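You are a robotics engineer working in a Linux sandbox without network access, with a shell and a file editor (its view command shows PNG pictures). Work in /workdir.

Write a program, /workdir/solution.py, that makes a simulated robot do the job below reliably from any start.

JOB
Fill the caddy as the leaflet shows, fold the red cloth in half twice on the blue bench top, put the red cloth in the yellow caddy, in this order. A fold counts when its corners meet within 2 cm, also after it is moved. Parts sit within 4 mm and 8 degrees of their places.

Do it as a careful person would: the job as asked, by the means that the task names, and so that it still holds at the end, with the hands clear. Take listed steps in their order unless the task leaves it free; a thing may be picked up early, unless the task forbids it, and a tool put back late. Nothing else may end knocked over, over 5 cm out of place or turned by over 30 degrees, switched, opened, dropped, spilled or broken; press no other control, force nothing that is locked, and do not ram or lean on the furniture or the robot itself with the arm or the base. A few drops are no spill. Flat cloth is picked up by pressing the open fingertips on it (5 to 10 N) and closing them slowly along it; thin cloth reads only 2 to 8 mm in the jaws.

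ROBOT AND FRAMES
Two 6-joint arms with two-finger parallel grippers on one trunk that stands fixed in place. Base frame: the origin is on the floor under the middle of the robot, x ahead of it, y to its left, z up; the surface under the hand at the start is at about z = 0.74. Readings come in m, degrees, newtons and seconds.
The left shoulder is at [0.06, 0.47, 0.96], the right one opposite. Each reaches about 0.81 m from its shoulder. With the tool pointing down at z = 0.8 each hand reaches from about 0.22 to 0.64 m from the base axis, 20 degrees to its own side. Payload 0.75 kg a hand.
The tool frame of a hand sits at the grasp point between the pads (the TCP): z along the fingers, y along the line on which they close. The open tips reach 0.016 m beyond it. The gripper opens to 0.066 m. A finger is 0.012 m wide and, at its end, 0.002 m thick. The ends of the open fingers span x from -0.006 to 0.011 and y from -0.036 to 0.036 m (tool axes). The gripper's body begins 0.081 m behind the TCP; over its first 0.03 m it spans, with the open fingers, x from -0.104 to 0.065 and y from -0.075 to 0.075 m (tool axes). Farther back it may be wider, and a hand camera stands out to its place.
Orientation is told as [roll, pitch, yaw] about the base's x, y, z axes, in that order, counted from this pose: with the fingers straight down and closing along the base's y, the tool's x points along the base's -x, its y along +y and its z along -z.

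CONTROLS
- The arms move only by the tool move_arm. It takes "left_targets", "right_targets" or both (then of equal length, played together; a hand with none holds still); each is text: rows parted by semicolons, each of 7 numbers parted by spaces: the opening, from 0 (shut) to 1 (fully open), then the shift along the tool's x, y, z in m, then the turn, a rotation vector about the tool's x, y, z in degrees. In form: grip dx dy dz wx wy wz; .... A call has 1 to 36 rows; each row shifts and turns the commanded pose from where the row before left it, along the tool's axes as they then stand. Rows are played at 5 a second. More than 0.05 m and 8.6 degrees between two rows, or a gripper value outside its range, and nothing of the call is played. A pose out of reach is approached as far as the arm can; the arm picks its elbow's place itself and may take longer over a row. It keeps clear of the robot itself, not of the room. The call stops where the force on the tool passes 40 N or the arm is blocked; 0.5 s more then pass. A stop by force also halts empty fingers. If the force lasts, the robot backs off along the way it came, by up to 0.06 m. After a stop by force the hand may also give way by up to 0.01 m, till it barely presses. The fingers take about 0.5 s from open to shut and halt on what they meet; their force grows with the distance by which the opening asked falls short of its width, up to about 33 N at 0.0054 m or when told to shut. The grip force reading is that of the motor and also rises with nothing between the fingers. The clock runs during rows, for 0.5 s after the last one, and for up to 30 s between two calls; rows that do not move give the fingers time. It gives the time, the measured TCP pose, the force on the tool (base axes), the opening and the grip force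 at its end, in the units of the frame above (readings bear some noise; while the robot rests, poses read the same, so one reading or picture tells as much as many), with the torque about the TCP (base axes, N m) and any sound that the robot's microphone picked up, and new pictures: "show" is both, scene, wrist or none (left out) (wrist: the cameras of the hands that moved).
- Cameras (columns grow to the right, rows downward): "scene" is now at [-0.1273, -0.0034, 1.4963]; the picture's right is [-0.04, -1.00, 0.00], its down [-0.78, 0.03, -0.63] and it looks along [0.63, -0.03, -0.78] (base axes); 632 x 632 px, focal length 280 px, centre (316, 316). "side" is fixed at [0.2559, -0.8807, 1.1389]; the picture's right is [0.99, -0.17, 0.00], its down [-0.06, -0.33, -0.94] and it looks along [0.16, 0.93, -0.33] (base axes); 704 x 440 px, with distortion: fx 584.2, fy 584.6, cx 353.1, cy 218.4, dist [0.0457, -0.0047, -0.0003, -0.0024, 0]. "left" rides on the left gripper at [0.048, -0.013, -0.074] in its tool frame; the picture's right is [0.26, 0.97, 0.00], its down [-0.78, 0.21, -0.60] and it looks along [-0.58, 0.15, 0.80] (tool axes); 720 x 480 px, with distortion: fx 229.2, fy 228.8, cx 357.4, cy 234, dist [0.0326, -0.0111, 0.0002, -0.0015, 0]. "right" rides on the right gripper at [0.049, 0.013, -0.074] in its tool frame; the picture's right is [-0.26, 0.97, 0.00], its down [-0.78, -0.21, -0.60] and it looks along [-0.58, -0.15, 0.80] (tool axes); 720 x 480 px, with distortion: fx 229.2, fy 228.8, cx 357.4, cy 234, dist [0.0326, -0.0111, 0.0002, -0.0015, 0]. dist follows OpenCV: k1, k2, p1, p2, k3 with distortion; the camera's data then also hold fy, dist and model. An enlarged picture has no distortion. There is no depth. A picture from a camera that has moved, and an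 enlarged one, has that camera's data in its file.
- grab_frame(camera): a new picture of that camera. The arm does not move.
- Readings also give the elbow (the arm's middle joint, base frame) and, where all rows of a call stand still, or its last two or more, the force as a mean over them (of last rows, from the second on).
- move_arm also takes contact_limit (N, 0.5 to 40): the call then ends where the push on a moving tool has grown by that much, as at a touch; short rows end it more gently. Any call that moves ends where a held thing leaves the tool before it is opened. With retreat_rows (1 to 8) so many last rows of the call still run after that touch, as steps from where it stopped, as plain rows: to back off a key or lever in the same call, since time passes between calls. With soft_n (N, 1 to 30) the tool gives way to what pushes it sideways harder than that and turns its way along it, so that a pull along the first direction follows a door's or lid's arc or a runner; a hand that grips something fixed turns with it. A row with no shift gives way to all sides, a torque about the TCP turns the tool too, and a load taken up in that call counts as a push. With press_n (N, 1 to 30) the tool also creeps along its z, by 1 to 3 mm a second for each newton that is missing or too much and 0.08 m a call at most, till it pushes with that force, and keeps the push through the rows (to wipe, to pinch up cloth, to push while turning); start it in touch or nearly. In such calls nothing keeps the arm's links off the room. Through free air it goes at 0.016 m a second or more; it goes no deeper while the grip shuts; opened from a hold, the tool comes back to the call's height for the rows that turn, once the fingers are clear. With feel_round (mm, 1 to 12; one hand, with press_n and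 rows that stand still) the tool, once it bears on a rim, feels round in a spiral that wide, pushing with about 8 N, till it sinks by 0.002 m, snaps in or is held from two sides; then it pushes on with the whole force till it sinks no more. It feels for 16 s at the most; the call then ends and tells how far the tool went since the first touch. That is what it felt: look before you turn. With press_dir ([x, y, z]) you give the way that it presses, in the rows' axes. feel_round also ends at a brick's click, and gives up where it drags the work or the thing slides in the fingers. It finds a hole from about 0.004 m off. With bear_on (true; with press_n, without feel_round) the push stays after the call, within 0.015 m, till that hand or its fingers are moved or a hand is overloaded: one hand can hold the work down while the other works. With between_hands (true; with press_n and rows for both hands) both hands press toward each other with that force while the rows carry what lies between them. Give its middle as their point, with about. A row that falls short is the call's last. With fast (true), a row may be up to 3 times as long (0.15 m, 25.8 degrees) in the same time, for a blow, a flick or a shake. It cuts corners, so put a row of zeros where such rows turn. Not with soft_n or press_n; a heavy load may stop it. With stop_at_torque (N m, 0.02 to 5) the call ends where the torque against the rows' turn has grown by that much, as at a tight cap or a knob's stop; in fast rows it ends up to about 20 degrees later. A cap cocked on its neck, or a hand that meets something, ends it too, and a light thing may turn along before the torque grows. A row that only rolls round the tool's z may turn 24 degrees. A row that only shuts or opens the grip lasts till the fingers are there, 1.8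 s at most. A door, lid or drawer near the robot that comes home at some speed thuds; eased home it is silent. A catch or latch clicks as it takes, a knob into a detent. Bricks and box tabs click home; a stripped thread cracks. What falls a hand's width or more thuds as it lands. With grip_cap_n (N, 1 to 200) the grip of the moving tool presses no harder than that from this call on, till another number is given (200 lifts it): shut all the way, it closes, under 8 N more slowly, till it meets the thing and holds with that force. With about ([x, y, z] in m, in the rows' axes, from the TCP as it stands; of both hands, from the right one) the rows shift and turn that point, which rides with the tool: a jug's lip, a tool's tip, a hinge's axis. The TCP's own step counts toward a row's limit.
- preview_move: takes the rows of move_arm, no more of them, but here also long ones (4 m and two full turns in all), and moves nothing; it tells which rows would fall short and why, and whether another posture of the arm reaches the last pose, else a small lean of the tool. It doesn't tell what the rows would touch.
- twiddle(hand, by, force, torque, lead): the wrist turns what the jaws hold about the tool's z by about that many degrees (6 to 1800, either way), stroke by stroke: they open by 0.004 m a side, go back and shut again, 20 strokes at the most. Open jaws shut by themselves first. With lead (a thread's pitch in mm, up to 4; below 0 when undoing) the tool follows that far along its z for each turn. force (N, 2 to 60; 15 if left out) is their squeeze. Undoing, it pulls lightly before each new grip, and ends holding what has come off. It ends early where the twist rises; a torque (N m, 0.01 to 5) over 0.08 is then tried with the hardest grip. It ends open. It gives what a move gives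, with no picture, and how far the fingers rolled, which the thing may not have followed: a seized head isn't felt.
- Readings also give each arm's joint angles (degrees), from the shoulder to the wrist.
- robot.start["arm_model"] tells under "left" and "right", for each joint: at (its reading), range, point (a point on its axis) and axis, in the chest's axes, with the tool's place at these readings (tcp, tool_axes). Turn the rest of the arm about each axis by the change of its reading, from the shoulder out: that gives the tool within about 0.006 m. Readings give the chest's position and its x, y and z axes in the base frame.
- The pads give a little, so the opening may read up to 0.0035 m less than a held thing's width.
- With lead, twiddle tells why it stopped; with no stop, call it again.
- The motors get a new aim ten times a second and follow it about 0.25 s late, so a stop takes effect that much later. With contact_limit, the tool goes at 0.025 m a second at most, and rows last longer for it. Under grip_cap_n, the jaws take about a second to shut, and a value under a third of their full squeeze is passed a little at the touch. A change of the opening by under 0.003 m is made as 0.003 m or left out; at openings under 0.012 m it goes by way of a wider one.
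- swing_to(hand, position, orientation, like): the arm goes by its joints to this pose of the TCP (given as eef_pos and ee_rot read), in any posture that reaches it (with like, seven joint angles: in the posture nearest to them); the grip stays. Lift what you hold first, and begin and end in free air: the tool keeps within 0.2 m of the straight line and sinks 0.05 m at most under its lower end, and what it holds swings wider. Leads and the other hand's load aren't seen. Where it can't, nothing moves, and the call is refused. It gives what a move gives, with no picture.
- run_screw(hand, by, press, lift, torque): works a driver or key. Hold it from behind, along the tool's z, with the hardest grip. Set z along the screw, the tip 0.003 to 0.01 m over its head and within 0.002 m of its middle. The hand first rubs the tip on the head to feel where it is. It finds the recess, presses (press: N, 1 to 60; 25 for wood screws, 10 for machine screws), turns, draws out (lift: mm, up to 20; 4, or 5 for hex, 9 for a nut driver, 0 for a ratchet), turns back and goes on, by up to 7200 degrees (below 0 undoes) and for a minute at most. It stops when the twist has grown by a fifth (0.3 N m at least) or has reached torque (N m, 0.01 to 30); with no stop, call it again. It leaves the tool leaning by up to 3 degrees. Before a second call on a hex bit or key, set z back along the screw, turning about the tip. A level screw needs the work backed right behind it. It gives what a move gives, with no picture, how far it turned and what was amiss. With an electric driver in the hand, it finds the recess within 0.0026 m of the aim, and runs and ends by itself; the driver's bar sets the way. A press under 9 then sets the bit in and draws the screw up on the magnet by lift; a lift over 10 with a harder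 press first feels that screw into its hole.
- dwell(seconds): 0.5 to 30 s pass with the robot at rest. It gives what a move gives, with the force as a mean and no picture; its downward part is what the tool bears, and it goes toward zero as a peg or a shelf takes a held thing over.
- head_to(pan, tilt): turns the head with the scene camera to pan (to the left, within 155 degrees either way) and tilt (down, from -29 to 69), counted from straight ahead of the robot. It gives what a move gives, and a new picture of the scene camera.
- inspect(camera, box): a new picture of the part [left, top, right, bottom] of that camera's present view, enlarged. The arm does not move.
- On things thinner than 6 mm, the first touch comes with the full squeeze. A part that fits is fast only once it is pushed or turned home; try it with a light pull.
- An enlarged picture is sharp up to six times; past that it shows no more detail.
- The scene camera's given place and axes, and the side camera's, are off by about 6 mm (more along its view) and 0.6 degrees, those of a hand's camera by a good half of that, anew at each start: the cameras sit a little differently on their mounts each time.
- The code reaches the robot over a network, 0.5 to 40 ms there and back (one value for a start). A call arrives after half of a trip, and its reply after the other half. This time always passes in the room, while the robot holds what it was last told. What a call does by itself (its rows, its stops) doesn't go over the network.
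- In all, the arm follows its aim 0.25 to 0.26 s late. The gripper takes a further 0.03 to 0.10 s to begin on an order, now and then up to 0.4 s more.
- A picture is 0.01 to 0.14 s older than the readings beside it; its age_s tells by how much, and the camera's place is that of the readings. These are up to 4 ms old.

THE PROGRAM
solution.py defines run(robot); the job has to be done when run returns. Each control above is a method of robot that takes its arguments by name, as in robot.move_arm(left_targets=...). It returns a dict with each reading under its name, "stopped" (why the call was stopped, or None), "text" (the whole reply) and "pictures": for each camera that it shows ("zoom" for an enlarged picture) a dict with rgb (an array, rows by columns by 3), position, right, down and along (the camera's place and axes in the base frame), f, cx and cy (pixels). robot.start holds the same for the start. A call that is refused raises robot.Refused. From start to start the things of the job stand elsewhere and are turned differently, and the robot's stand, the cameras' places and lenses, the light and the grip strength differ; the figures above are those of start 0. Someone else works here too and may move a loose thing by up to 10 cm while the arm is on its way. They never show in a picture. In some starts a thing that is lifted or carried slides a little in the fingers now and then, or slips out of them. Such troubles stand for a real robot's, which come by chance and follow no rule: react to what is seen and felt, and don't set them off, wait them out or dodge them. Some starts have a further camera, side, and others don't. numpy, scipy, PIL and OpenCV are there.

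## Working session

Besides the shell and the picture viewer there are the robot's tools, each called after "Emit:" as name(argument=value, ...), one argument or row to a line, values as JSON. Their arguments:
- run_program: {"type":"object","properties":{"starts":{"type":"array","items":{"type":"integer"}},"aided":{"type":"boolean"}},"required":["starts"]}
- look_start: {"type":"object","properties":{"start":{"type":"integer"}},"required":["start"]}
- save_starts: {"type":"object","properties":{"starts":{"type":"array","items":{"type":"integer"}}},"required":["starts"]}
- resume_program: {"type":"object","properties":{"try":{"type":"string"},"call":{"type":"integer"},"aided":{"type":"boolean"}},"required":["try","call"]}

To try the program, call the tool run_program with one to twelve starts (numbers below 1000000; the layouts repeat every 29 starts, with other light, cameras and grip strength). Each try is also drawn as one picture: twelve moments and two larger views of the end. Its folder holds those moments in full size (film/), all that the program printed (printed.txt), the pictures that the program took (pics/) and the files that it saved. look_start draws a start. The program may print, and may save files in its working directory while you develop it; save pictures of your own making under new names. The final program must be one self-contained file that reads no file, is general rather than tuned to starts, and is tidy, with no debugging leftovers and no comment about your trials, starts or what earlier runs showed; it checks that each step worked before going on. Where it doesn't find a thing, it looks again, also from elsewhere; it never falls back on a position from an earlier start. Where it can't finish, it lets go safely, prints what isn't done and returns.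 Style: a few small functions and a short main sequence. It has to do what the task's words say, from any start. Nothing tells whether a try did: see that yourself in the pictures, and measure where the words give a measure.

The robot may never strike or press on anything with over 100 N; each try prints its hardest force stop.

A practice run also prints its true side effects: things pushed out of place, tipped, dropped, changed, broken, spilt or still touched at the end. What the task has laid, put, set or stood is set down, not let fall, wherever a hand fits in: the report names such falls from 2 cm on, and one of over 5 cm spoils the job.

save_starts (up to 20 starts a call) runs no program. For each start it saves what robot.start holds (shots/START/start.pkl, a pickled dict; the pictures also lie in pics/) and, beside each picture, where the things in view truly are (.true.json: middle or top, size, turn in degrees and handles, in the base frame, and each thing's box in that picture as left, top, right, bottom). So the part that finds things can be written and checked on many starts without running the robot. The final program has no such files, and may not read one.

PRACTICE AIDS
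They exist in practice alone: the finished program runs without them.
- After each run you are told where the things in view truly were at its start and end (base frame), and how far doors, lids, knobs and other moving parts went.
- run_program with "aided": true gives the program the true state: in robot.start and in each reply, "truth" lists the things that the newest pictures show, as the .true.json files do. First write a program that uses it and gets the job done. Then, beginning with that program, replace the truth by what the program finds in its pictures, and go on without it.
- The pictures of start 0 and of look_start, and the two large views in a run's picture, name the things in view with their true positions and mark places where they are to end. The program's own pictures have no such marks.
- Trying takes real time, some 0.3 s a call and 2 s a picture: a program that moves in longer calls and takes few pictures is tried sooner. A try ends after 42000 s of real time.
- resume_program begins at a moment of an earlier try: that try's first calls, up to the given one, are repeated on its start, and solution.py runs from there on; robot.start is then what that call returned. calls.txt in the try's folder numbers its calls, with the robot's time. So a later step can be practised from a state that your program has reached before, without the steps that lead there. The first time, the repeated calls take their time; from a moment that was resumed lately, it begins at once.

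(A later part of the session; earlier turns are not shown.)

```bash
cd /workdir && ls runs/153_start120/pics | grep png | tail -22; cat mont.py; cat src/c_arm.py
```

```text
637_left.png
648_scene.png
649_zoom.png
652_right.png
660_scene.png
661_zoom.png
664_right.png
672_scene.png
673_zoom.png
676_right.png
685_scene.png
686_zoom.png
689_right.png
697_scene.png
698_zoom.png
701_right.png
710_scene.png
711_zoom.png
714_zoom.png
717_left.png
727_scene.png
728_zoom.png
# mont.py RUNDIR from to [cols] : montage of the zoom pictures
import sys,glob,cv2,numpy as np,os
d,a,b=sys.argv[1],int(sys.argv[2]),int(sys.argv[3]); cols=int(sys.argv[4]) if len(sys.argv)>4 else 4
fs=[f for f in sorted(glob.glob(f'runs/{d}/pics/*.png')) if a<=int(os.path.basename(f).split('_')[0])<=b and 'scene' not in f]
W=1600//cols; ims=[]
for f in fs:
    im=cv2.imread(f); s=W/max(im.shape[:2]); im=cv2.resize(im,None,fx=s,fy=s,interpolation=cv2.INTER_AREA)
    o=np.zeros((W,W,3),np.uint8); o[:im.shape[0],:im.shape[1]]=im[:W,:W]; cv2.putText(o,os.path.basename(f)[:-4],(4,18),0,.6,(0,255,0),2); ims.append(o)
while len(ims)%cols: ims.append(np.zeros((W,W,3),np.uint8))
cv2.imwrite(sys.argv[5] if len(sys.argv)>5 else 'mont.png',np.vstack([np.hstack(ims[i:i+cols]) for i in range(0,len(ims),cols)]))
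# ---------------------------------------------------------------- the arms

JOINTS = [0, 1, 3, 4, 5, 6]
STRETCH = 0.588                     # the wrist's greatest working distance from the shoulder
STIFFNESS = np.array([43, 150, 130, 10, 37, 10])   # of the joints, N m per radian
WRIST = 0.2                         # from the wrist to the TCP


class Arm:
    """One arm. It learns how the true hand differs from the readings and makes up for friction."""

    def __init__(self, cell, side):
        self.cell, self.side = cell, side
        model, chest = cell.reply["arm_model"][side], np.array(cell.reply["chest position"])
        self.pivots = np.array(model["point"])[JOINTS] + chest
        self.axes = unit(np.array(model["axis"])[JOINTS])
        self.zero = rad(model["at"])[JOINTS]
        self.limits = rad(model["range"])[JOINTS]
        self.rest = frame(Rotation.from_matrix(np.transpose(model["tool_axes"])).as_matrix(), model["tcp"] + chest)
        self.shoulder = self.pivots[1]
        self.aim = self.read()
        self.mount = inv(self.aim) @ cell.lenses[side].told
        # Errors: six joint offsets, the camera's mount, and the arm's place in the scene camera's frame.
        self.errors = np.zeros(16)
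        self.doubt = np.diag(np.square([0.01, 0.012, 0.02, 0.04, 0.03, 0.04, *MOUNT_SPREAD, 0.011, 0.011, 0.002, 0.01]))
        self.leaning = np.zeros(6)  # the way each joint moved last
        self.stopped = False
        self.grip = 1.0
        self.held = None            # the pose of a held part in the tool's frame

    def reading(self, name):
        return self.cell.reply[f"{self.side}_{name}"]

    def read(self):
        axes = Rotation.from_euler("xyz", self.reading("ee_rot"), degrees=True).as_matrix()
        return frame(axes @ DOWN, self.reading("eef_pos"))

    def chain(self, angles):
        """The tool's pose at these joint angles, and its Jacobian."""
        pose, pivots, axes = np.eye(4), [], []
        for pivot, axis, spin in zip(self.pivots, self.axes, turn(self.axes * (angles - self.zero)[:, None])):
            pivots.append(apply(pose, pivot))
            axes.append(pose[:3, :3] @ axis)
            pose = pose @ frame(spin, pivot - spin @ pivot)
        pose = pose @ self.rest
        return pose, np.c_[np.cross(axes, pose[:3, 3] - pivots), axes].T

    def solve(self, goal, angles):
        """Joint angles near the given ones that reach the goal, or come within a centimetre of it."""
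        for damping in np.repeat([1e-6, 1e-3], 30):
            pose, jacobian = self.chain(angles)
            miss = gap(pose, goal)
            if norm(miss) < 2e-5:
                return angles
            step = np.linalg.solve(jacobian.T @ jacobian + damping * np.eye(6), jacobian.T @ miss)
            angles = angles + step * min(1, 0.3 / norm(step))
        if norm(miss) > 0.01:
            raise Trouble(f"the {self.side} hand can't reach {goal[:3, 3].round(2)}")
        return angles

    def angles(self):
        return self.solve(self.read(), rad(self.reading("joint angles"))[JOINTS])

    def stand(self, errors):
        return frame(turn(UP * errors[15]), errors[12:15] + self.shoulder) @ frame(origin=-self.shoulder)

    def hand(self, angles=None, errors=None):
        """The true pose of the tool."""
        errors = self.errors if errors is None else errors
        return self.stand(errors) @ self.chain((self.angles() if angles is None else angles) + errors[:6])[0]

    def tip(self):
        return (self.hand() @ TIP)[:3, 3]

    def eye(self, angles=None, errors=None):
        """The true pose of the hand's camera."""
        return self.hand(angles, errors) @ self.mount @ nudge((self.errors if errors is None else errors)[6:12])

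    def motors(self, goal, near):
        """The joint readings at which the tool truly is at the goal."""
        return self.solve(inv(self.stand(self.errors)) @ goal, near + self.errors[:6]) - self.errors[:6]

    def learn(self, mismatch, noise):
        """Update the errors so that a measurement's mismatch shrinks (a Kalman step)."""
        miss, slope = slopes(mismatch, self.errors)
        gain = self.doubt @ slope.T @ inv(slope @ self.doubt @ slope.T + noise)
        self.errors = self.errors - gain @ miss
        self.doubt = self.doubt - gain @ slope @ self.doubt + np.diag([1e-6] * 6 + [0] * 10)

    def learn_eye(self, eye, information):
        angles = self.angles()
        self.learn(lambda errors: twist(inv(eye) @ self.eye(angles, errors)),
                   inv(information + np.eye(6)) + np.diag(np.repeat([0.0008, 0.0025], 3) ** 2))

    def lag(self, angles, leaning):
        """How far the joints rest from their aims, by weight and by friction."""
        lever = norm(self.chain(angles)[0][:2, 3] - self.shoulder[:2]) - 0.05 * abs(np.sin(angles[[1, 2, 4]].sum()))
        sag = np.array([0, 2.8 * lever, 0.35, 0, 0, 0])
        return rad(sag - leaning * np.array([0.13, 0.15 + 1.8 * lever, 0.55, 0.2, 0.3, 0.25]))

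    def bearing(self, point):
        return heading(point - self.shoulder)

    def stretch(self, pose):
        return norm(pose[:3, 3] - WRIST * pose[:3, 2] - self.shoulder)

    def reaches(self, pose):
        return self.stretch(pose) <= STRETCH

    def bend(self, pose):
        """The sine of the angle by which the tool points below the forearm; near 0 the wrist would spin."""
        wrist = pose[:3, 3] - WRIST * pose[:3, 2] - self.shoulder
        slope = np.arcsin(wrist[2] / norm(wrist)) - np.arccos(min(norm(wrist) / 0.6, 1))
        return unit(wrist[:2]) @ pose[:2, 2] * np.sin(slope) - pose[2, 2] * np.cos(slope)

    def least_tilt(self, point):
        """The least lean from straight down with which the tool reaches a point (inf: it can't)."""
        return next((tilt for tilt in rad(np.arange(0, 71, 2))
                     if self.reaches(tool_pose(point, self.bearing(point), tilt))), np.inf)

    def raised(self, pose, height):
        """A pose lifted by some height, and drawn toward the shoulder as far as the arm needs."""
        pose = shifted(pose, UP * height)
        while not self.reaches(pose):
            pose = shifted(pose, -0.005 * along(self.bearing(pose[:3, 3])))
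        return pose

    def eased(self, pose):
        """A pose leaned about its fingertips as far as the arm needs to reach it."""
        axis = unit(np.cross(pose[:3, 2], pose[:3, 3] - self.shoulder))
        for angle in rad(np.arange(70)):
            if self.reaches(leaned(pose, axis * angle)):
                return leaned(pose, axis * angle)
        raise Trouble(f"the {self.side} hand can't reach {pose[:3, 3].round(2)}")

    def aims(self, path):
        """The poses to command so that the tool truly follows a path."""
        angles = self.angles()
        bias = 0 if self.stopped else angles - self.solve(self.aim, angles) - self.lag(angles, self.leaning)
        aims = []
        for pose in path:
            ahead = self.motors(pose, angles)
            self.leaning = np.where(np.abs(ahead - angles) > rad(0.04), np.sign(ahead - angles), self.leaning)
            angles = ahead
            aims.append(self.chain(angles - self.lag(angles, self.leaning) - bias)[0])
        return aims

    def move(self, *goals, **options):
        return self.cell.move({self: goals}, **options)

    def settle(self, goal, within=0.002, tries=4):
        for _ in range(tries):
            if norm(gap(self.hand(), goal) * np.repeat([1, 0.1], 3)) < within:
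                break
            self.move(goal)

    def jaws(self, *openings, **options):
        """Work the fingers, one row for each opening, while the tool stays."""
        return self.cell.play({self: [(self.aim, opening) for opening in openings]}, **options)

    def loaded(self, aim, force):
        """The aim with which the soft joints push by a further force."""
        angles = self.solve(aim, self.angles())
        return self.chain(angles + force @ self.chain(angles)[1][:3] / STIFFNESS)[0]

    def press(self, pose, newtons, way=-UP):
        """Bear on the bench with the fingertips of a pose, learning where it is. Gives the aim without the push."""
        for _ in range(5):
            self.settle(shifted(pose, -way * 0.012), 0.003)
            self.move(pose, step=0.004)
            light = self.aim
            self.touched=self.hand() #DEV
            self.cell.play({self: [(self.loaded(light, way * newtons * share), self.grip) for share in (0.4, 0.7, 1, 1)]})
            angles, miss = self.angles(), (self.hand() - pose) @ TIP
            print('felt',way[1:],mm(miss[:3,3]),self.reading('force')) #DEV
            self.learn(lambda errors: way @ ((self.hand(angles, errors) - pose) @ TIP)[:3, 3:], [[0.001 ** 2]])
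            if abs(way @ miss[:3, 3]) < 0.0025:
                return light
            self.cell.play({self: [(light, self.grip)]})
        raise Trouble(f"the {self.side} hand doesn't find the bench")

    def creep(self, point, shift):
        """Shift a point of the tool by a few millimetres, without reversing the shoulder or elbow.
        Gives the shift that is due."""
        angles = self.angles()
        pose, jacobian = self.chain(angles + self.errors[:6])
        lever = jacobian[:3] + np.cross(jacobian[3:].T, pose[:3, :3] @ point).T
        step = np.linalg.solve(jacobian, [0, 0, shift[2], 0, 0, 0])
        onward = np.where(np.isin(range(6), (1, 2)) & (step * self.leaning < 0), 0, step)
        if 0.4 * shift[2] ** 2 < lever[2] @ onward * shift[2] < 2 * shift[2] ** 2:
            step = onward
        sideways = lever[:2, [0, 4]]
        step[[0, 4]] += np.linalg.solve(sideways.T @ sideways + 0.005 * np.eye(2), sideways.T @ (shift - lever @ step)[:2])
        before, self.leaning = self.leaning, np.where(np.abs(step) > rad(0.03), np.sign(step), self.leaning)
        slack = 0.8 * (self.lag(angles, before) - self.lag(angles, self.leaning))
        self.cell.play({self: [(self.chain(self.solve(self.aim, angles) + step + slack)[0], self.grip)]})
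        return lever @ step

    def posture(self, goal):
        """The joint readings for a pose, with the elbow up and all joints within their ranges."""
        side = 1 if self.side == "left" else -1
        bearing = self.bearing(goal[:3, 3])
        spin = (bearing - heading(goal[:3, 1]) + 1.5 * np.pi) % (2 * np.pi) - np.pi
        angles = self.motors(goal, np.array([-side * bearing, 0.4, 1.3, 0, 1.2, -side * spin]))
        if np.any(np.abs(angles - self.limits.mean(1)) > np.diff(self.limits)[:, 0] / 2 - rad(4)):
            raise Trouble(f"the {self.side} arm has no posture for {goal[:3, 3].round(2)}")
        return angles

    def manages(self, pose):
        """Whether the arm holds a pose with ease, its wrist well bent."""
        try:
            return 0.2 < self.stretch(pose) <= STRETCH and self.posture(pose)[4] > rad(18)
        except Trouble:
            return False

    def swing(self, goal):
        """Go through free air to a pose, by the joints; this also tells the arm's aim anew."""
        angles = self.posture(goal)
        self.leaning = np.sign(angles - self.angles())
        aim = self.chain(angles - self.lag(angles, self.leaning))[0]
        euler = Rotation.from_matrix(aim[:3, :3] @ DOWN).as_euler("xyz", degrees=True)
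        try:
            self.cell.call("swing_to", hand=self.side, position=aim[:3, 3].tolist(), orientation=euler.tolist(),
                           like=np.insert(np.degrees(angles), 2, 0).tolist())
            self.aim, self.stopped = aim, False
        except self.cell.robot.Refused:
            self.carry(goal)

    def carry(self, goal):
        """Go gently to a pose by the joints, never below the lower end."""
        start, end = self.angles(), self.posture(goal)
        count = int(np.abs(end - start).max() / rad(5)) + 2
        path = [self.hand(angles) for angles in np.linspace(start, end, count)]
        low = min(path[0][2, 3], goal[2, 3])
        self.move(*(shifted(pose, UP * max(0, low - pose[2, 3])) for pose in path[1:]))

    def park(self):
        side = 1 if self.side == "left" else -1
        aside = tool_pose((0.27, 0.62 * side, 1.08), rad(35 * side))
        if norm(gap(self.hand(), aside)[:3]) > 0.05:
            self.swing(aside)

    def look(self, points=None):
        """A picture of the hand's camera, enlarged on the points if any are given."""
        view = self.cell.picture(self.side, self.eye(), points)
        view.pose = self.eye()
        return view

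    def sight_fingers(self):
        """Learn how the camera sits, from the open fingers in its picture. Tells whether they were seen clearly."""
        x, information, met = fit_fingers(self.look(), self.mount)
        print('fingers',self.side,met.mean().round(2),(x*U).round(1)) #DEV
        if met.mean() > 0.7:
            self.learn(lambda errors: errors[6:12] - x, inv(information + np.eye(6)) + np.diag(np.square(MOUNT_SPREAD / 6)))
        return met.mean() > 0.7

    def sight(self, fit, least, within, points=None):
        """Measure the camera's pose on the caddy; learn from it if enough edges are met and the pose is near enough."""
        view = self.look(points)
        eye, information, met = fit(view, self.cell.caddy)
        print('calib',self.side,met.sum(),(gap(view.pose,eye)*U).round(1)) #DEV
        if met.sum() >= least and norm(gap(view.pose, eye)[:3]) < within:
            self.learn_eye(eye, information)


def short_rows(rows):
    """Each arm's list of (pose, opening), with long steps cut into those that a call allows."""
    short, aims = {arm: [] for arm in rows}, [arm.aim for arm in rows]
    for row in zip(*rows.values()):
        steps = [gap(aim, pose) for aim, (pose, _) in zip(aims, row)]
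        parts = 1 + int(max(max(norm(step[:3]) / 0.049, norm(step[3:]) / rad(8.4)) for step in steps))
        for arm, aim, (pose, opening) in zip(rows, aims, row):
            short[arm] += [(blend(aim, pose, (i + 1) / parts), opening) for i in range(parts)]
        aims = [pose for pose, _ in row]
    return short


def row_text(aim, rows):
    steps = [twist(inv(a) @ b) * np.repeat([1, 180 / np.pi], 3) for a, b in itertools.pairwise([aim, *(pose for pose, _ in rows)])]
    return ";".join(" ".join(f"{value:.5f}" for value in [opening, *step]) for step, (_, opening) in zip(steps, rows))


class Cell:
    """The robot and what it knows of the bench."""

    def __init__(self, robot):
        self.robot, self.reply = robot, robot.start
        self.lenses = {name: View(picture) for name, picture in robot.start["pictures"].items()}
        self.left, self.right = self.arms = [Arm(self, side) for side in ("left", "right")]
        self.scene_error = np.eye(4)
        self.caddy = None           # its pose
        self.home = None            # its pose before it is slid about

    def call(self, control, **arguments):
        reply = getattr(self.robot, control)(**arguments)
        if "left_eef_pos" in reply:
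            self.reply = reply
        return reply

    def picture(self, camera, pose, points):
        if points is None:
            return View(self.call("grab_frame", camera=camera)["pictures"][camera])
        self.lenses[camera].pose = pose
        return View(self.call("inspect", camera=camera, box=self.lenses[camera].box(points))["pictures"]["zoom"])

    def scene(self, points=None):
        """A picture of the scene camera, enlarged on the points if any are given."""
        view = self.picture("scene", self.scene_error @ self.lenses["scene"].told, points)
        view.pose = self.scene_error @ view.told
        return view

    def clear(self):
        """Take the empty hands out of the scene camera's view."""
        for arm in self.arms:
            if arm.grip > 0:
                arm.park()

    def turn_head(self, pan):
        """Turn the scene camera, which keeps the error of its mount. Gives its picture."""
        before, view = self.lenses["scene"].told, View(self.call("head_to", pan=pan, tilt=50)["pictures"]["scene"])
        self.scene_error = view.told @ inv(before) @ self.scene_error @ before @ inv(view.told)
        self.lenses["scene"], view.pose = view, self.scene_error @ view.told
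        return view

    def play(self, rows, **options):
        """Command each arm's list of (pose, opening). Cloth that gathers in the fingers can end a call
        as if it had left them; then the rest is played anew."""
        for _ in range(20):
            rows = short_rows(rows)
            count = min(36, *map(len, rows.values()))
            reply = self.call("move_arm", **options,
                              **{f"{arm.side}_targets": row_text(arm.aim, rows[arm][:count]) for arm in rows})
            stop = reply["stopped"]
            if any(float(miss) > 0.005 for miss in re.findall(r"short by ([\d.]+) m", reply["text"])):
                stop = "a hand has fallen short of its aim"
            for arm in rows:
                aim, arm.grip = rows[arm][count - 1]
                arm.aim, arm.stopped = arm.read() if stop else aim, bool(stop)
            if stop and ("left the tool" not in stop or any(arm.held is not None for arm in rows)):
                raise Trouble(stop)
            done = min(int(re.search(r"\d+", stop)[0]), count) - 1 if stop else count
            rows = {arm: todo[done:] for arm, todo in rows.items()}
            if not all(rows.values()):
                return
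        raise Trouble("the cloth keeps slipping")

    def move(self, goals, step=0.035, **options):
        """Take arms together along straight lines through their lists of true poses."""
        paths, starts = {arm: [] for arm in goals}, [arm.hand() for arm in goals]
        for ends in zip(*goals.values()):
            steps = [gap(a, b) for a, b in zip(starts, ends)]
            parts = 1 + int(max(max(norm(s[:3]) / step, norm(s[3:]) / rad(7)) for s in steps))
            for arm, a, b in zip(goals, starts, ends):
                paths[arm] += [blend(a, b, (i + 1) / parts) for i in range(parts)]
            starts = ends
        return self.play({arm: [(aim, arm.grip) for aim in arm.aims(path)] for arm, path in paths.items()}, **options)


def caddy_corners(caddy, margin=0.0):
    return apply(caddy, list(itertools.product((-0.13 - margin, 0.13 + margin), (-0.124 - margin, 0.124 + margin), (0, RIM))))


def survey(cell):
    """Find the caddy. The first time, the scene camera is levelled on it."""
    cell.clear()
    for pan in (0, -20, 20):
        with contextlib.suppress(Trouble):
            view = cell.scene(caddy_corners(spot_caddy(cell.turn_head(pan)), 0.05))
            seen = find_caddy(view)
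            if cell.caddy is None:
                cell.caddy = on_bench(seen[:3, 3], heading(seen[:, 0]))
                cell.scene_error = cell.caddy @ inv(seen) @ cell.scene_error
            else:
                cell.caddy = on_bench(view.on_plane(view.pixel(seen[:3, 3]), BENCH), heading(seen[:, 0]))
            return
    raise Trouble("the caddy isn't seen")


def calibrate(arm):
    """Look at the fingers, and at the caddy from several postures, to learn the arm's errors."""
    middle, mount_known = arm.cell.caddy[:3, 3], False
    bearing, distance = arm.bearing(middle), min(norm((middle - arm.shoulder)[:2]), 0.68)
    arm.jaws(1)
    for height, back, swerve, spin, margin in ((0.28, 0.1, 0, 0, 0.08), (0.2, 0.06, 0.12, -50, 0.05),
                                               (0.2, 0.06, -0.12, 50, 0.04), (0.24, 0.2, 0, 0, 0.04)):
        point = on_bench(arm.shoulder + along(bearing + swerve) * (distance - back))[:3, 3] + UP * height
        tilt = max(min(np.arctan2(norm((middle - point)[:2]), height) - rad(25), rad(36)), arm.least_tilt(point))
        arm.swing(arm.eased(tool_pose(point, heading(middle - point), tilt) @ frame(turn(UP * rad(spin)))))
        mount_known = mount_known or arm.sight_fingers()
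        arm.sight(search_caddy, 140, 0.06, caddy_corners(arm.cell.caddy, margin))
```

```bash
cd /workdir && cat src/a_base.py src/b_view.py
```

```text
"""Fill the sampling caddy, fold the cloth twice and lay it in the caddy.

Poses are 4 x 4 matrices in the base frame; lengths are in metres.
"""
import collections
import contextlib
import itertools
import re

import cv2
import numpy as np
from scipy.spatial.transform import Rotation

inv, norm, rad = np.linalg.inv, np.linalg.norm, np.radians
UP = np.array([0.0, 0.0, 1.0])
DOWN = np.diag([-1.0, 1.0, -1.0])   # the tool's axes with the fingers straight down
TIP = np.array([[1, 0, 0, 0.0025], [0, 1, 0, 0], [0, 0, 1, 0.016], [0, 0, 0, 1]])   # between the fingertips
BENCH = 0.74
RIM = 0.034                         # height of the caddy's block of holes
WALL = 0.0255                       # height of the caddy's walls
FLOOR = 0.005                       # height of the caddy's floor
BAY = np.array([-0.028, 0, FLOOR])  # the middle of the caddy's open bay
HOLES = {                           # x, y and radius in the caddy's frame, as the leaflet shows
    "red": (0.1, -0.099, 0.0185), "green": (0.1, -0.052, 0.0185),
    "blue": (0.1, -0.005, 0.0185), "purple": (0.1, 0.042, 0.0185),
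    "spirit": (0.1, 0.079, 0.0134), "thermometer": (0.0825, 0.109, 0.0077),
    "marker": (0.1175, 0.109, 0.0077)}


class Trouble(Exception):
    """A step did not work."""


# ---------------------------------------------------------------- geometry

def turn(vector):
    return Rotation.from_rotvec(vector).as_matrix()


def frame(axes=np.eye(3), origin=(0, 0, 0)):
    pose = np.eye(4)
    pose[:3, :3], pose[:3, 3] = axes, origin
    return pose


def nudge(step):
    """The pose of a shift and a rotation vector."""
    return frame(turn(step[3:6]), step[:3])


def twist(pose):
    return np.r_[pose[:3, 3], Rotation.from_matrix(pose[:3, :3]).as_rotvec()]


def apply(pose, points):
    return np.asarray(points) @ pose[:3, :3].T + pose[:3, 3]


def apply_each(poses, edges):
    return np.einsum("kij,snj->skni", poses[:, :3, :3], edges) + poses[:, None, :3, 3]


def shifted(pose, by):
    return frame(pose[:3, :3], pose[:3, 3] + by)


def gap(start, goal):
    """Shift and rotation vector from one pose to another, in base axes."""
    return np.r_[(goal - start)[:3, 3], twist(goal @ inv(start))[3:]]


def blend(start, goal, share):
    step = gap(start, goal) * share
    return frame(turn(step[3:]) @ start[:3, :3], start[:3, 3] + step[:3])


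def unit(vector):
    return vector / (norm(vector, axis=-1, keepdims=True) + 1e-12)


def heading(vector):
    return np.arctan2(vector[1], vector[0])


def along(angle):
    return np.array([np.cos(angle), np.sin(angle), 0.0])


def tool_pose(point, yaw, tilt=0.0):
    """The fingers lean from straight down toward `yaw` and close level, across it."""
    return frame(turn(UP * yaw) @ turn([0, -tilt, 0]) @ DOWN, point)


def tip_pose(point, yaw, tilt=0.0, roll=0.0):
    """The same with the fingertips at the point, and rolled about the level line along `yaw`."""
    return frame(turn(along(yaw) * roll) @ tool_pose(point, yaw, tilt)[:3, :3], point) @ inv(TIP)


def leaned(pose, spin):
    """A tool's pose turned about its fingertips."""
    tips = pose @ TIP
    return frame(turn(spin) @ tips[:3, :3], tips[:3, 3]) @ inv(TIP)


def on_bench(point, yaw=0.0):
    return frame(turn(UP * yaw), (point[0], point[1], BENCH))


def slopes(function, at):
    """The value of a function and its Jacobian."""
    value = function(at)
    return value, np.stack([(function(at + 1e-5 * e) - value) / 1e-5 for e in np.eye(len(at))], 1)


# ---------------------------------------------------------------- pictures

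MOUNT_SPREAD = np.array([0.0025, 0.0025, 0.0035, 0.004, 0.004, 0.004])   # how far a hand's camera may sit off its place


class View:
    """A picture with its camera's pose and lens."""

    def __init__(self, picture):
        axes = np.c_[picture["right"], picture["down"], picture["along"]]
        self.rgb = cv2.GaussianBlur(picture["rgb"].astype(np.float32), (0, 0), 0.8)
        self.told = frame(Rotation.from_matrix(axes).as_matrix(), picture["position"])
        self.pose = self.told
        self.focal = np.array([picture["f"], picture.get("fy", picture["f"])])
        self.centre = np.array([picture["cx"], picture["cy"]]) - 0.5
        self.dist = np.array(picture.get("dist", np.zeros(5)), float)

    def pixel(self, points, pose=None):
        """Where points of the base frame show; those behind the camera fall outside."""
        local = apply(inv(self.pose if pose is None else pose), points)
        x, y = (np.clip(local[..., i] / np.maximum(local[..., 2], 1e-4), -2.2, 2.2) for i in (0, 1))
        k1, k2, p1, p2, k3 = self.dist
        r = np.minimum(x * x + y * y, 4)
        return self.centre + self.focal * np.stack(
            [x * k + 2 * p1 * x * y + p2 * (r + 2 * x * x), y * k + p1 * (r + 2 * y * y) + 2 * p2 * x * y], -1)

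    def on_plane(self, pixels, height):
        """The points at a given height that show at pixels of an undistorted picture."""
        flat = (pixels - self.centre) / self.focal
        rays = np.insert(flat, 2, 1, axis=-1) @ self.pose[:3, :3].T
        return self.pose[:3, 3] + rays * (height - self.pose[2, 3]) / rays[..., 2:]

    def outline(self, mask, height):
        """The outline of the mask's largest patch, taken to lie at a given height."""
        mask = cv2.morphologyEx(mask.astype(np.uint8), cv2.MORPH_CLOSE, np.ones((3, 3)))
        patches = cv2.findContours(mask, cv2.RETR_EXTERNAL, cv2.CHAIN_APPROX_NONE)[0]
        if not patches:
            raise Trouble("nothing of that colour is in view")
        return self.on_plane(max(patches, key=cv2.contourArea)[:, 0], height)

    def blank(self, image, points):
        """Clear the part of an image that the points span."""
        return cv2.fillConvexPoly(image, cv2.convexHull(self.pixel(points).astype(np.int32)), 0)

    def box(self, points):
        """The part of the picture that holds the points."""
        pixels, size = self.pixel(points), np.array(self.rgb.shape[1::-1])
        low, high = np.clip(pixels.min(0), 0, size), np.clip(pixels.max(0), 0, size)
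        half = size / 2 * np.clip(((high - low) / size).max(), 1 / 6, 1)
        middle = np.clip((low + high) / 2, half, size - half)
        return [int(round(v)) for v in np.r_[middle - half, middle + half]]


def sample(image, pixels):
    pixels = pixels.astype(np.float32)
    return cv2.remap(image, pixels[..., 0], pixels[..., 1], cv2.INTER_LINEAR, borderValue=(np.nan,) * 4)


def yellowness(rgb):
    """From 0.2 to 0.6 on the caddy, about 0 on wood and white, below 0 on the bench."""
    red, green, blue = np.moveaxis(rgb, -1, 0)
    return (green - blue - np.abs(red - green)) / (rgb.max(-1) + 10)


def middles(ends):
    """Middle and outward normal of short edges given by the pixels of their two ends."""
    return ends.mean(0), unit((ends[1] - ends[0])[..., ::-1] * [-1, 1])


def fit_edges(project, strength, spread, reaches):
    """Fit a model's edges to a picture.

    project(x) gives the edges' ends in pixels, strength(pixels) the step across them along
    rows of pixels; spread is the prior's deviation of x. Gives x, its information matrix and
    which edges were met.
    """
    x, prior = np.zeros(len(spread)), np.diag(1 / np.square(spread))
    for reach in reaches:
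        middle, normal = middles(project(x))
        steps = np.arange(-reach - 2, reach + 2.1, 0.5)
        step = np.nan_to_num(strength(middle[:, None] + steps[:, None] * normal[:, None]))
        peaks = (step[:, 1:-1] > 1) & (step[:, 1:-1] >= np.maximum(step[:, :-2], step[:, 2:]))
        steps, seen = steps[2:-2], peaks.any(1)
        best = np.argmax(peaks * (step * np.exp(-0.5 * (steps / reach) ** 2))[:, 1:-1], 1) + 1
        before, peak, after = (step[np.arange(len(step)), best + i] for i in (-1, 0, 1))
        fine = 0.25 * np.clip((before - after) / np.minimum(before - 2 * peak + after, -1e-6), -2, 2)
        found = middle + (steps[best] + fine)[:, None] * normal
        for scale in reach / np.array([3, 3, 5, 5]):
            miss, slope = slopes(lambda y: ((project(y).mean(0) - found) * normal).sum(1), x)
            weight = seen / (2 * scale * (1 + (miss / scale) ** 2)) ** 2
            information = slope.T @ (slope * weight[:, None])
            x = x - np.linalg.solve(information + prior, slope.T @ (weight * miss) + prior @ x)
    return x, information, seen & (np.abs(miss) < reaches[-1] / 3)


def fit_fingers(view, mount):
    """The error of a hand camera's mount, from the dark ends of the open fingers; its information; the edges met."""
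    outline = np.array([(0.0167, 0.0509, -0.024), (0.0082, 0.0346, 0.016), (0.0082, 0.033, 0.016),
                        (-0.0017, 0.033, 0.016), (-0.0043, 0.033, 0.002)])
    lines = [np.linspace(a, b, int(norm(b - a) / 0.0015) + 1)[1:-1] for a, b in itertools.pairwise(outline)]
    edges = np.concatenate([[line[:-1], line[1:]] for line in lines], 1)
    edges, bright = np.concatenate([edges, edges[::-1] * [1, -1, 1]], 1), view.rgb.max(2)

    def strength(pixels):
        rows = sample(bright, pixels)
        return (rows[:, 4:] - rows[:, :-4]) / 8

    def fit(start):
        x, information, met = fit_edges(lambda x: view.pixel(edges, mount @ nudge(start + x)), strength,
                                        2 * MOUNT_SPREAD, (12, 8, 5, 3, 3))
        return start + x, information, met

    return max((fit(np.r_[shift, np.zeros(4)]) for shift in itertools.product((-0.005, 0, 0.005), repeat=2)),
               key=lambda fit: fit[2].sum())


# ---------------------------------------------------------------- the caddy

def caddy_edges(eye):
    """Short edges on the caddy's outline and round its holes, seen from a point; all in the caddy's frame.

    The yellow lies to their left. Also tells which of them are rims of plain holes.
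    """
    corners = [(-0.13, -0.124), (0.07, -0.124), (0.13, -0.124), (0.13, 0.124), (0.07, 0.124), (-0.13, 0.124)]
    edges = []
    for a, b in itertools.pairwise(np.insert(corners + corners[:1], 2, 0, axis=1)):
        height = 0 if np.cross(eye - a, b - a)[2] > 0 else RIM if min(a[0], b[0]) > 0 else WALL
        shares = np.arange(0.0035, norm(b - a), 0.007)
        edges += [(a + unit(b - a) * share + UP * height, unit(b - a), False) for share in shares]
    for (x, y, radius), angle in itertools.product(HOLES.values(), rad(np.arange(0, 360, 12))):
        plain = radius < 0.015
        edges.append(([x, y, RIM] + along(angle) * (radius if plain else 0.0227), along(angle - np.pi / 2), plain))
    points, ways, plain = map(np.array, zip(*edges))
    return points + 0.0005 * np.array([-1, 1])[:, None, None] * ways, plain


def best_overlap(view, poses, blur=2):
    """Of many similar poses of the caddy, the one whose edges lie best on the picture's."""
    edges, plain = caddy_edges(apply(inv(poses[len(poses) // 2]), view.pose[:3, 3]))
    score = cv2.GaussianBlur(np.clip(yellowness(view.rgb), 0, 0.2), (0, 0), blur)
    middle, normal = middles(view.pixel(apply_each(poses, edges[:, ~plain])))
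    inner, outer = (sample(score, middle + side * blur * normal) for side in (-1.5, 1.5))
    return poses[np.argmax(np.nansum(inner - outer, 1))]


def fit_caddy(view, caddy, spread=(0.01, 0.04), reaches=(24, 14, 8, 5, 3, 3)):
    """The camera pose from which the caddy looks as it does, its information, and the edges met."""
    edges, plain = caddy_edges(apply(inv(caddy), view.pose[:3, 3]))
    edges = apply(caddy, edges)

    def strength(pixels):
        rows = sample(view.rgb, pixels)
        wide = np.pad(rows, ((0, 0), (8, 3), (0, 0)), "edge")
        yellow, red = yellowness(wide), wide[..., 0] + 1
        inner = np.minimum(yellow[:, :-15], yellow[:, 5:-10])
        fall = np.where(plain[:, None], 1 - red[:, 15:] / red[:, 5:-10], inner - yellow[:, 15:])
        return norm(rows[:, :-4] - rows[:, 4:], axis=2) / 12 * np.clip(fall / 0.08 - 1, 0, 1) * (inner > 0.06)

    x, information, met = max((fit_edges(lambda x: view.pixel(edges, view.pose @ nudge(x)), strength, np.repeat(spread, 3),
                                         reaches[first:]) for first in range(len(reaches) - 2)), key=lambda fit: fit[2].sum())
    return view.pose @ nudge(x), information, met


def search_caddy(view, caddy):
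    """The same for a camera whose pose is only roughly known."""
    spins = turn(rad(list(itertools.product(range(-8, 9), range(-8, 9), range(-10, 11, 2)))))
    seen, fits = best_overlap(view, np.array([view.pose @ frame(spin) @ inv(view.pose) @ caddy for spin in spins]), 4), []
    for lean in ((0, 0, 0), (0.04, 0, 0), (-0.04, 0, 0), (0, 0.04, 0), (0, -0.04, 0)):
        guess = seen @ frame(turn(lean))
        eye, information, met = fit_caddy(view, guess)
        fits.append((caddy @ inv(guess) @ eye, information, met))
    return max(fits, key=lambda fit: fit[2].sum())


def spot_caddy(view):
    """The square of the caddy's size that best covers a scene picture's largest yellow patch."""
    outline, squares = view.outline(yellowness(view.rgb) > 0.17, BENCH + 0.015), []
    for yaw in rad(np.arange(0, 90, 1.5)):
        plan = on_bench(outline.mean(0), yaw) @ frame(origin=(-0.32, -0.32, 0))
        hull = cv2.convexHull(np.int32(apply(inv(plan), outline)[:, :2] / 0.004 + 0.5))
        top = cv2.fillConvexPoly(np.zeros((160, 160), np.float32), hull, 1)
        _, score, _, place = cv2.minMaxLoc(cv2.blur(top, (57, 57)) + cv2.blur(top, (65, 65)) - cv2.blur(top, (75, 75)))
        squares.append((score, yaw, *apply(plan, np.r_[place, 0] * 0.004)))
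    _, yaw, *point = max(squares)
    return on_bench(point, yaw)


def find_caddy(view):
    """Search an enlarged scene picture for the caddy's pose."""
    square, fits = spot_caddy(view), []
    for quarter in (0, 90, 180, 270):
        caddy = square @ frame(turn(UP * rad(quarter)))
        for shifts, spins, blur in ((np.arange(-10, 11) * 0.006, np.arange(-9, 10, 3), 5), (np.arange(-4, 5) * 0.003, range(-3, 4), 2)):
            poses = [caddy @ frame(turn(UP * rad(spin))) for spin in spins]
            caddy = best_overlap(view, np.array([shifted(pose, (x, y, 0)) for pose in poses for x in shifts for y in shifts]), blur)
        eye, _, met = fit_caddy(view, caddy, (0.02, 0.03), (8, 5, 3, 3))
        fits.append((view.pose @ inv(eye) @ caddy, met.sum()))
    pose, met = max(fits, key=lambda fit: fit[1])
    if met < 120:
        raise Trouble("the caddy isn't in this picture")
    return pose


# ---------------------------------------------------------------- the cloth and the bench

def redness(rgb):
    """About 0.6 on the cloth; below 0.2 on the bench, the caddy and wood."""
    red, green, blue = np.moveaxis(rgb, -1, 0)
    return (red - green - np.abs(green - blue)) / (red + 20)


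class Cloth:
    """The cloth as a picture shows it. Its corners go near left, near right, far right, far left."""

    def __init__(self, view):
        self.outline = view.outline(redness(view.rgb) > 0.2, BENCH + 0.002)
        self.view = view #DEV
        angle = rad((cv2.minAreaRect(self.outline[:, :2].astype(np.float32))[2] + 45) % 90 - 45)
        self.corners = np.array([self.outline[np.argmax(self.outline @ along(angle + way))]
                                 for way in rad([135, 225, 315, 45])])
        self.middle = self.corners.mean(0)
        self.leftward = unit(self.corners[0] - self.corners[1])
        self.ahead = np.cross(self.leftward, UP)
        self.width = norm(self.corners[0] - self.corners[1])
        self.sides = norm(self.corners[[3, 2]] - self.corners[[0, 1]], axis=1)
        self.depth = self.sides.max()

    def rim(self, point, way):
        """Where the outline is met from a point within it, along a way."""
        offsets = self.outline - point
        ahead = offsets[(np.abs(offsets @ np.cross(UP, way)) < 0.02) & (offsets @ way > 0)] @ way
        if not len(ahead):
            raise Trouble("the cloth is out of shape")
        return point + way * np.median(ahead)

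    def side_frame(self, right, length):
        """A frame at a right corner, with its y along the near or far side there, fitted over some length."""
        across, onward = ((self.outline - self.corners[right]) @ way for way in (self.leftward, self.ahead))
        side = (np.abs(onward) < 0.035) & (across > 0.02) & (across < length)
        if side.sum() < 10:
            raise Trouble("the cloth is out of shape")
        return on_bench(self.corner(right), heading(self.ahead) - np.polyfit(across[side], onward[side], 1)[0])

    def corner(self, which, later=None):
        """A corner of the box that holds all the layers there, in this picture or a later one."""
        ways, outline = np.array([self.ahead, self.leftward]), (Cloth(later) if later else self).outline
        ways *= np.sign(ways @ (self.corners[which] - self.middle))[:, None]
        corner = outline[np.argmax(outline @ ways.sum(0))]
        near = outline[norm(outline - corner, axis=1) < 0.04]
        return np.percentile(near @ ways.T, 92, axis=0) @ ways + UP * BENCH

    def shows(self, view):
        """Whether another picture has red all over the cloth's inner part, wherever no finger hides it."""
        rgb = sample(view.rgb, view.pixel(0.7 * self.outline[None] + 0.3 * self.middle))
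        red = redness(rgb)[rgb.max(-1) > 70] > 0.2
        return red.sum() > 0.9 * len(red)

    def fit(self, view):
        """The camera pose from which the outline looks as it does, its information, and the edges met."""
        red, edges = redness(view.rgb), np.stack([self.outline[:-12:8], self.outline[12::8]])

        def strength(pixels):
            rows = sample(red, pixels)
            return (rows[:, :-4] - rows[:, 4:]) / 0.1 * (sample(view.rgb.max(2), pixels)[:, 4:] > 70)

        fits = [fit_edges(lambda x: view.pixel(edges, view.pose @ nudge(x)), strength, np.repeat([0.008, 0.015], 3),
                          (*wide, 24, 12, 6, 4)) for wide in ((), (50, 36, 24))]
        x, information, met = max(fits, key=lambda fit: fit[2].sum())
        return view.pose @ nudge(x), information, met


def find_brink(view, xs, ys):
    """Which of the ys is the bench's left edge, where its blue gives way to the pale wall beyond."""
    rgb = sample(view.rgb, view.pixel(np.stack(np.broadcast_arrays(xs[:, None], ys, BENCH), -1)))
    inner, outer = rgb[:, :-8] + 1, rgb[:, 8:] + 1
    steps = np.log(outer[..., 0] / inner[..., 0])
    fading = np.log(inner[..., 2] / outer[..., 2]) + steps
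    steps = np.where((inner[..., 2] > np.maximum(inner[..., 0], 70)) & (fading > 0.1), steps, 0)
    score = np.convolve(np.nan_to_num(steps).clip(0).mean(0), np.ones(5) / 5, "same")
    if score.max() < 0.03:
        raise Trouble("the bench's edge isn't in view")
    return ys[4 + score.argmax()]
```

```bash
cd /workdir && python3 mont.py 153_start120 649 689 3 m1.png; grep -E "^(calib|fingers) right" runs/153_start120/log.txt | head -8; grep -h -A2 "^haul right" runs/15[03]_*/log.txt | grep -A2 -E "\[-?180" | cut -c1-150
```

```text
fingers right 1.0 [-1.8  1.4  2.3  0.   0.1  0.2]
calib right 303 [-1.4  8.7 -1.9 -1.6 -1.2  2.1]
calib right 280 [ 1.7 -1.4  2.8 -0.1  0.  -0.3]
calib right 234 [-1.8  2.9 -0.9 -0.1  0.   0.3]
calib right 272 [ 1.9  1.8  2.4 -0.2  0.1 -0.1]
calib right 67 [ 0.8 -1.3 -0.8  0.3 -0.   0. ]
calib right 66 [ 0.4 -1.2  0.7  0.4 -0.3  0. ]
calib right 67 [-11.4  -5.2   9.8   0.   -0.2   0. ]
haul right 0.32 8 [-0.043  0.122  0.029] [-180.    0.] [ 0.438 -0.163] -177
calib right 67 [ 0.8 -1.3 -0.8  0.3 -0.   0. ]
wall r t 396.3 [ 0.486 -0.157  0.77 ] [-0.7 -0.9  1.3 -0.2 -0.5 -0. ] F [-6.3, -3.1, 3.9] gap 0.0036 33.0
--
haul right 2.85 5 [-0.043  0.122  0.029] [-180.    0.] [ 0.457 -0.098] -155
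calib right 66 [ 0.4 -1.2  0.7  0.4 -0.3  0. ]
wall r t 621.9 [ 0.483 -0.278  0.767] [-2.   0.9 -1.9  0.1  0.4 -0.1] F [-1.3, -1.5, 4.7] gap 0.0036 33.1
--
haul right 0.31 15 [-0.078 -0.122  0.031] [-180.   15.] [ 0.385 -0.125] 0
calib right 67 [-11.4  -5.2   9.8   0.   -0.2   0. ]
wall r t 693.4 [0.321 0.058 0.77 ] [ 3.1 -0.3 -1.4  0.2 -0.2 -0.1] F [2.3, 3.2, 3.3] gap 0.0 25.6
--
haul right 0.3 15 [-0.043 -0.122  0.029] [-180.    0.] [ 0.385 -0.125] 0
calib right 79 [ 2.  -1.5  6.  -0.3  0.4  0.1]
wall r t 710.9 [0.319 0.022 0.77 ] [ 2.6  0.9  1.   0.4 -0.1 -0.4] F [-2.9, -6.3, 2.1] gap 0.0 25.4
--
haul right 0.25 15 [-0.043 -0.122  0.029] [-180.    0.] [ 0.385 -0.125] 0
calib right 78 [ 2.7  0.7  3.6 -0.3  0.5  0.1]
wall r t 729.7 [0.306 0.023 0.786] [-6.6  3.3 17.   0.6  0.4  0.3] F [-7.2, -10.2, 23.3] gap 0.0 25.2
--
haul right 0.29 15 [-0.043 -0.122  0.029] [-180.    0.] [ 0.385 -0.125] 0
calib right 79 [ 3.1 -0.5  3.5 -0.1  0.6  0.1]
wall r t 747.2 [0.317 0.025 0.768] [-0.4  2.7 -1.1  0.5  0.   0.2] F [-2.2, -2.4, 3.1] gap 0.0 26.2
--
haul right 0.24 15 [-0.043 -0.122  0.029] [-180.    0.] [ 0.385 -0.125] 0
calib right 78 [ 3.5 -1.4  3.5 -0.1  0.8  0.2]
wall r t 765.5 [0.305 0.025 0.787] [-5.6  4.7 17.8  1.2  0.1  0.4] F [-1.8, 0.6, 27.5] gap 0.0 26.0
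--
haul right 0.33 8 [-0.043  0.122  0.029] [-180.    0.] [ 0.439 -0.163] -176
calib right 70 [ 0.7 -0.4 -0.5  0.2 -0.1  0. ]
wall r t 426.4 [ 0.487 -0.155  0.766] [-1.7 -0.2 -3.2  0.3  0.4 -0.2] F [2.8, 3.7, 5.3] gap 0.0037 32.8
--
haul right 2.93 7 [-0.078  0.122  0.031] [-180.   15.] [ 0.455 -0.119] -139
calib right 52 [ 1.2 -0.9  1.2  0.2 -0.3 -0.1]
wall r t 669.3 [ 0.522 -0.283  0.769] [-0.7 -1.1 -2.  -0.2  0.1 -0.1] F [3.2, 1.9, 8.6] gap 0.0037 33.4
--
haul right 0.32 19 [-0.043 -0.122  0.029] [-180.    0.] [ 0.385 -0.125] 0
calib right 116 [-2.3  1.  -0.1 -0.2 -0.2  0.1]
wall r t 747.4 [0.313 0.026 0.765] [-1.  -1.6 -4.3 -0.2  0.5  0. ] F [-2.8, -5.2, 5.3] gap 0.0037 33.1
--
haul right 0.3 7 [-0.043  0.122  0.029] [-180.    0.] [ 0.439 -0.164] -177
calib right 72 [ 0.1 -0.1 -0.3  0.2 -0.2  0.1]
wall r t 405.4 [ 0.487 -0.163  0.766] [-0.5  0.4 -2.5  0.2  0.   0. ] F [-5.1, -3.6, 3.6] gap 0.0039 27.8
--
haul right 2.73 6 [-0.043  0.122  0.029] [-180.    0.] [ 0.462 -0.091] -152
calib right 73 [-0.5 -1.2  1.3  0.2 -0.4 -0.1]
wall r t 621.6 [ 0.483 -0.284  0.765] [-2.6  0.2 -4.2  0.   0.1  0.1] F [-0.8, -1.5, 5.3] gap 0.0037 28.0
--
haul right 1.08 21 [-0.043 -0.122  0.029] [-180.    0.] [ 0.385 -0.125] 0
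calib right 123 [-0.4  0.3  0.6 -0.2 -0.  -0. ]
wall r t 690.7 [ 0.311 -0.03   0.767] [-1.2 -1.5 -2.  -0.5  0.  -0.2] F [-5.7, -10.3, 5.6] gap 0.0039 28.3
--
haul right 0.45 15 [-0.043  0.122  0.029] [-180.    0.] [ 0.439 -0.044] -177
calib right 72 [-0.3  0.2 -0.5  0.1 -0.1 -0. ]
wall r t 948.1 [ 0.432 -0.164  0.767] [ 0.8 -1.1 -2.   0.1  0.1  0.2] F [1.5, 2.2, 9.0] gap 0.0039 27.9
--
haul right 0.03 3 [-0.043 -0.122  0.029] [-180.    0.] [ 0.503 -0.346] -121
calib right 106 [-0.5  0.2 -0.5 -0.4  0.  -0.2]
wall r t 671.7 [ 0.398 -0.287  0.766] [-1.8 -2.2 -2.5 -0.2  0.2 -0.2] F [3.8, 2.1, 9.2] gap 0.0039 28.2
--
haul right 1.23 16 [-0.078 -0.122  0.031] [-180.   15.] [ 0.504 -0.447] 94
calib right 66 [-0.7  1.5  1.5  0.2  0.1 -0.1]
wall r t 465.2 [ 0.533 -0.209  0.77 ] [ 0.2 -0.1 -1.5  0.1 -0.3  0.1] F [3.3, 3.0, 4.4] gap 0.0037 33.2
--
haul right 0.99 33 [-0.043  0.122  0.029] [-180.    0.] [ 0.47 -0.34] -173
calib right 61 [-0.9 -0.2 -0.5  0.   0.  -0. ]
wall r t 648.7 [ 0.343 -0.01   0.766] [ 0.8 -1.7 -3.3 -0.3 -0.2  0.3] F [-1.1, -2.1, 5.2] gap 0.0037 32.7
--
haul right 0.28 7 [-0.043  0.122  0.029] [-180.    0.] [ 0.427 -0.164] -177
calib right 71 [ 0.5 -0.3 -0.2  0.3 -0.  -0. ]
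wall r t 466.0 [ 0.473 -0.171  0.762] [-2.7 -0.4 -7.4 -0.6  0.5  0.3] F [-7.8, -5.1, 4.3] gap 0.0036 32.1
--
haul right 2.28 8 [-0.078  0.122  0.031] [-180.   15.] [ 0.445 -0.113] -133
calib right 53 [-0.6  1.6  1.3  0.3 -0.2 -0.1]
wall r t 797.0 [ 0.51  -0.282  0.767] [-1.7 -0.2 -3.9 -0.4 -0.2 -0.1] F [1.5, 0.2, 7.9] gap 0.0036 32.5
--
haul right 0.38 17 [-0.043 -0.122  0.029] [-180.    0.] [ 0.385 -0.125] 0
calib right 117 [-1.3  1.2  0.1 -0.2 -0.1  0. ]
wall r t 850.9 [0.315 0.028 0.769] [1.1 3.5 0.3 0.5 0.2 0.2] F [-3.4, -1.6, 4.2] gap 0.0036 32.3
```

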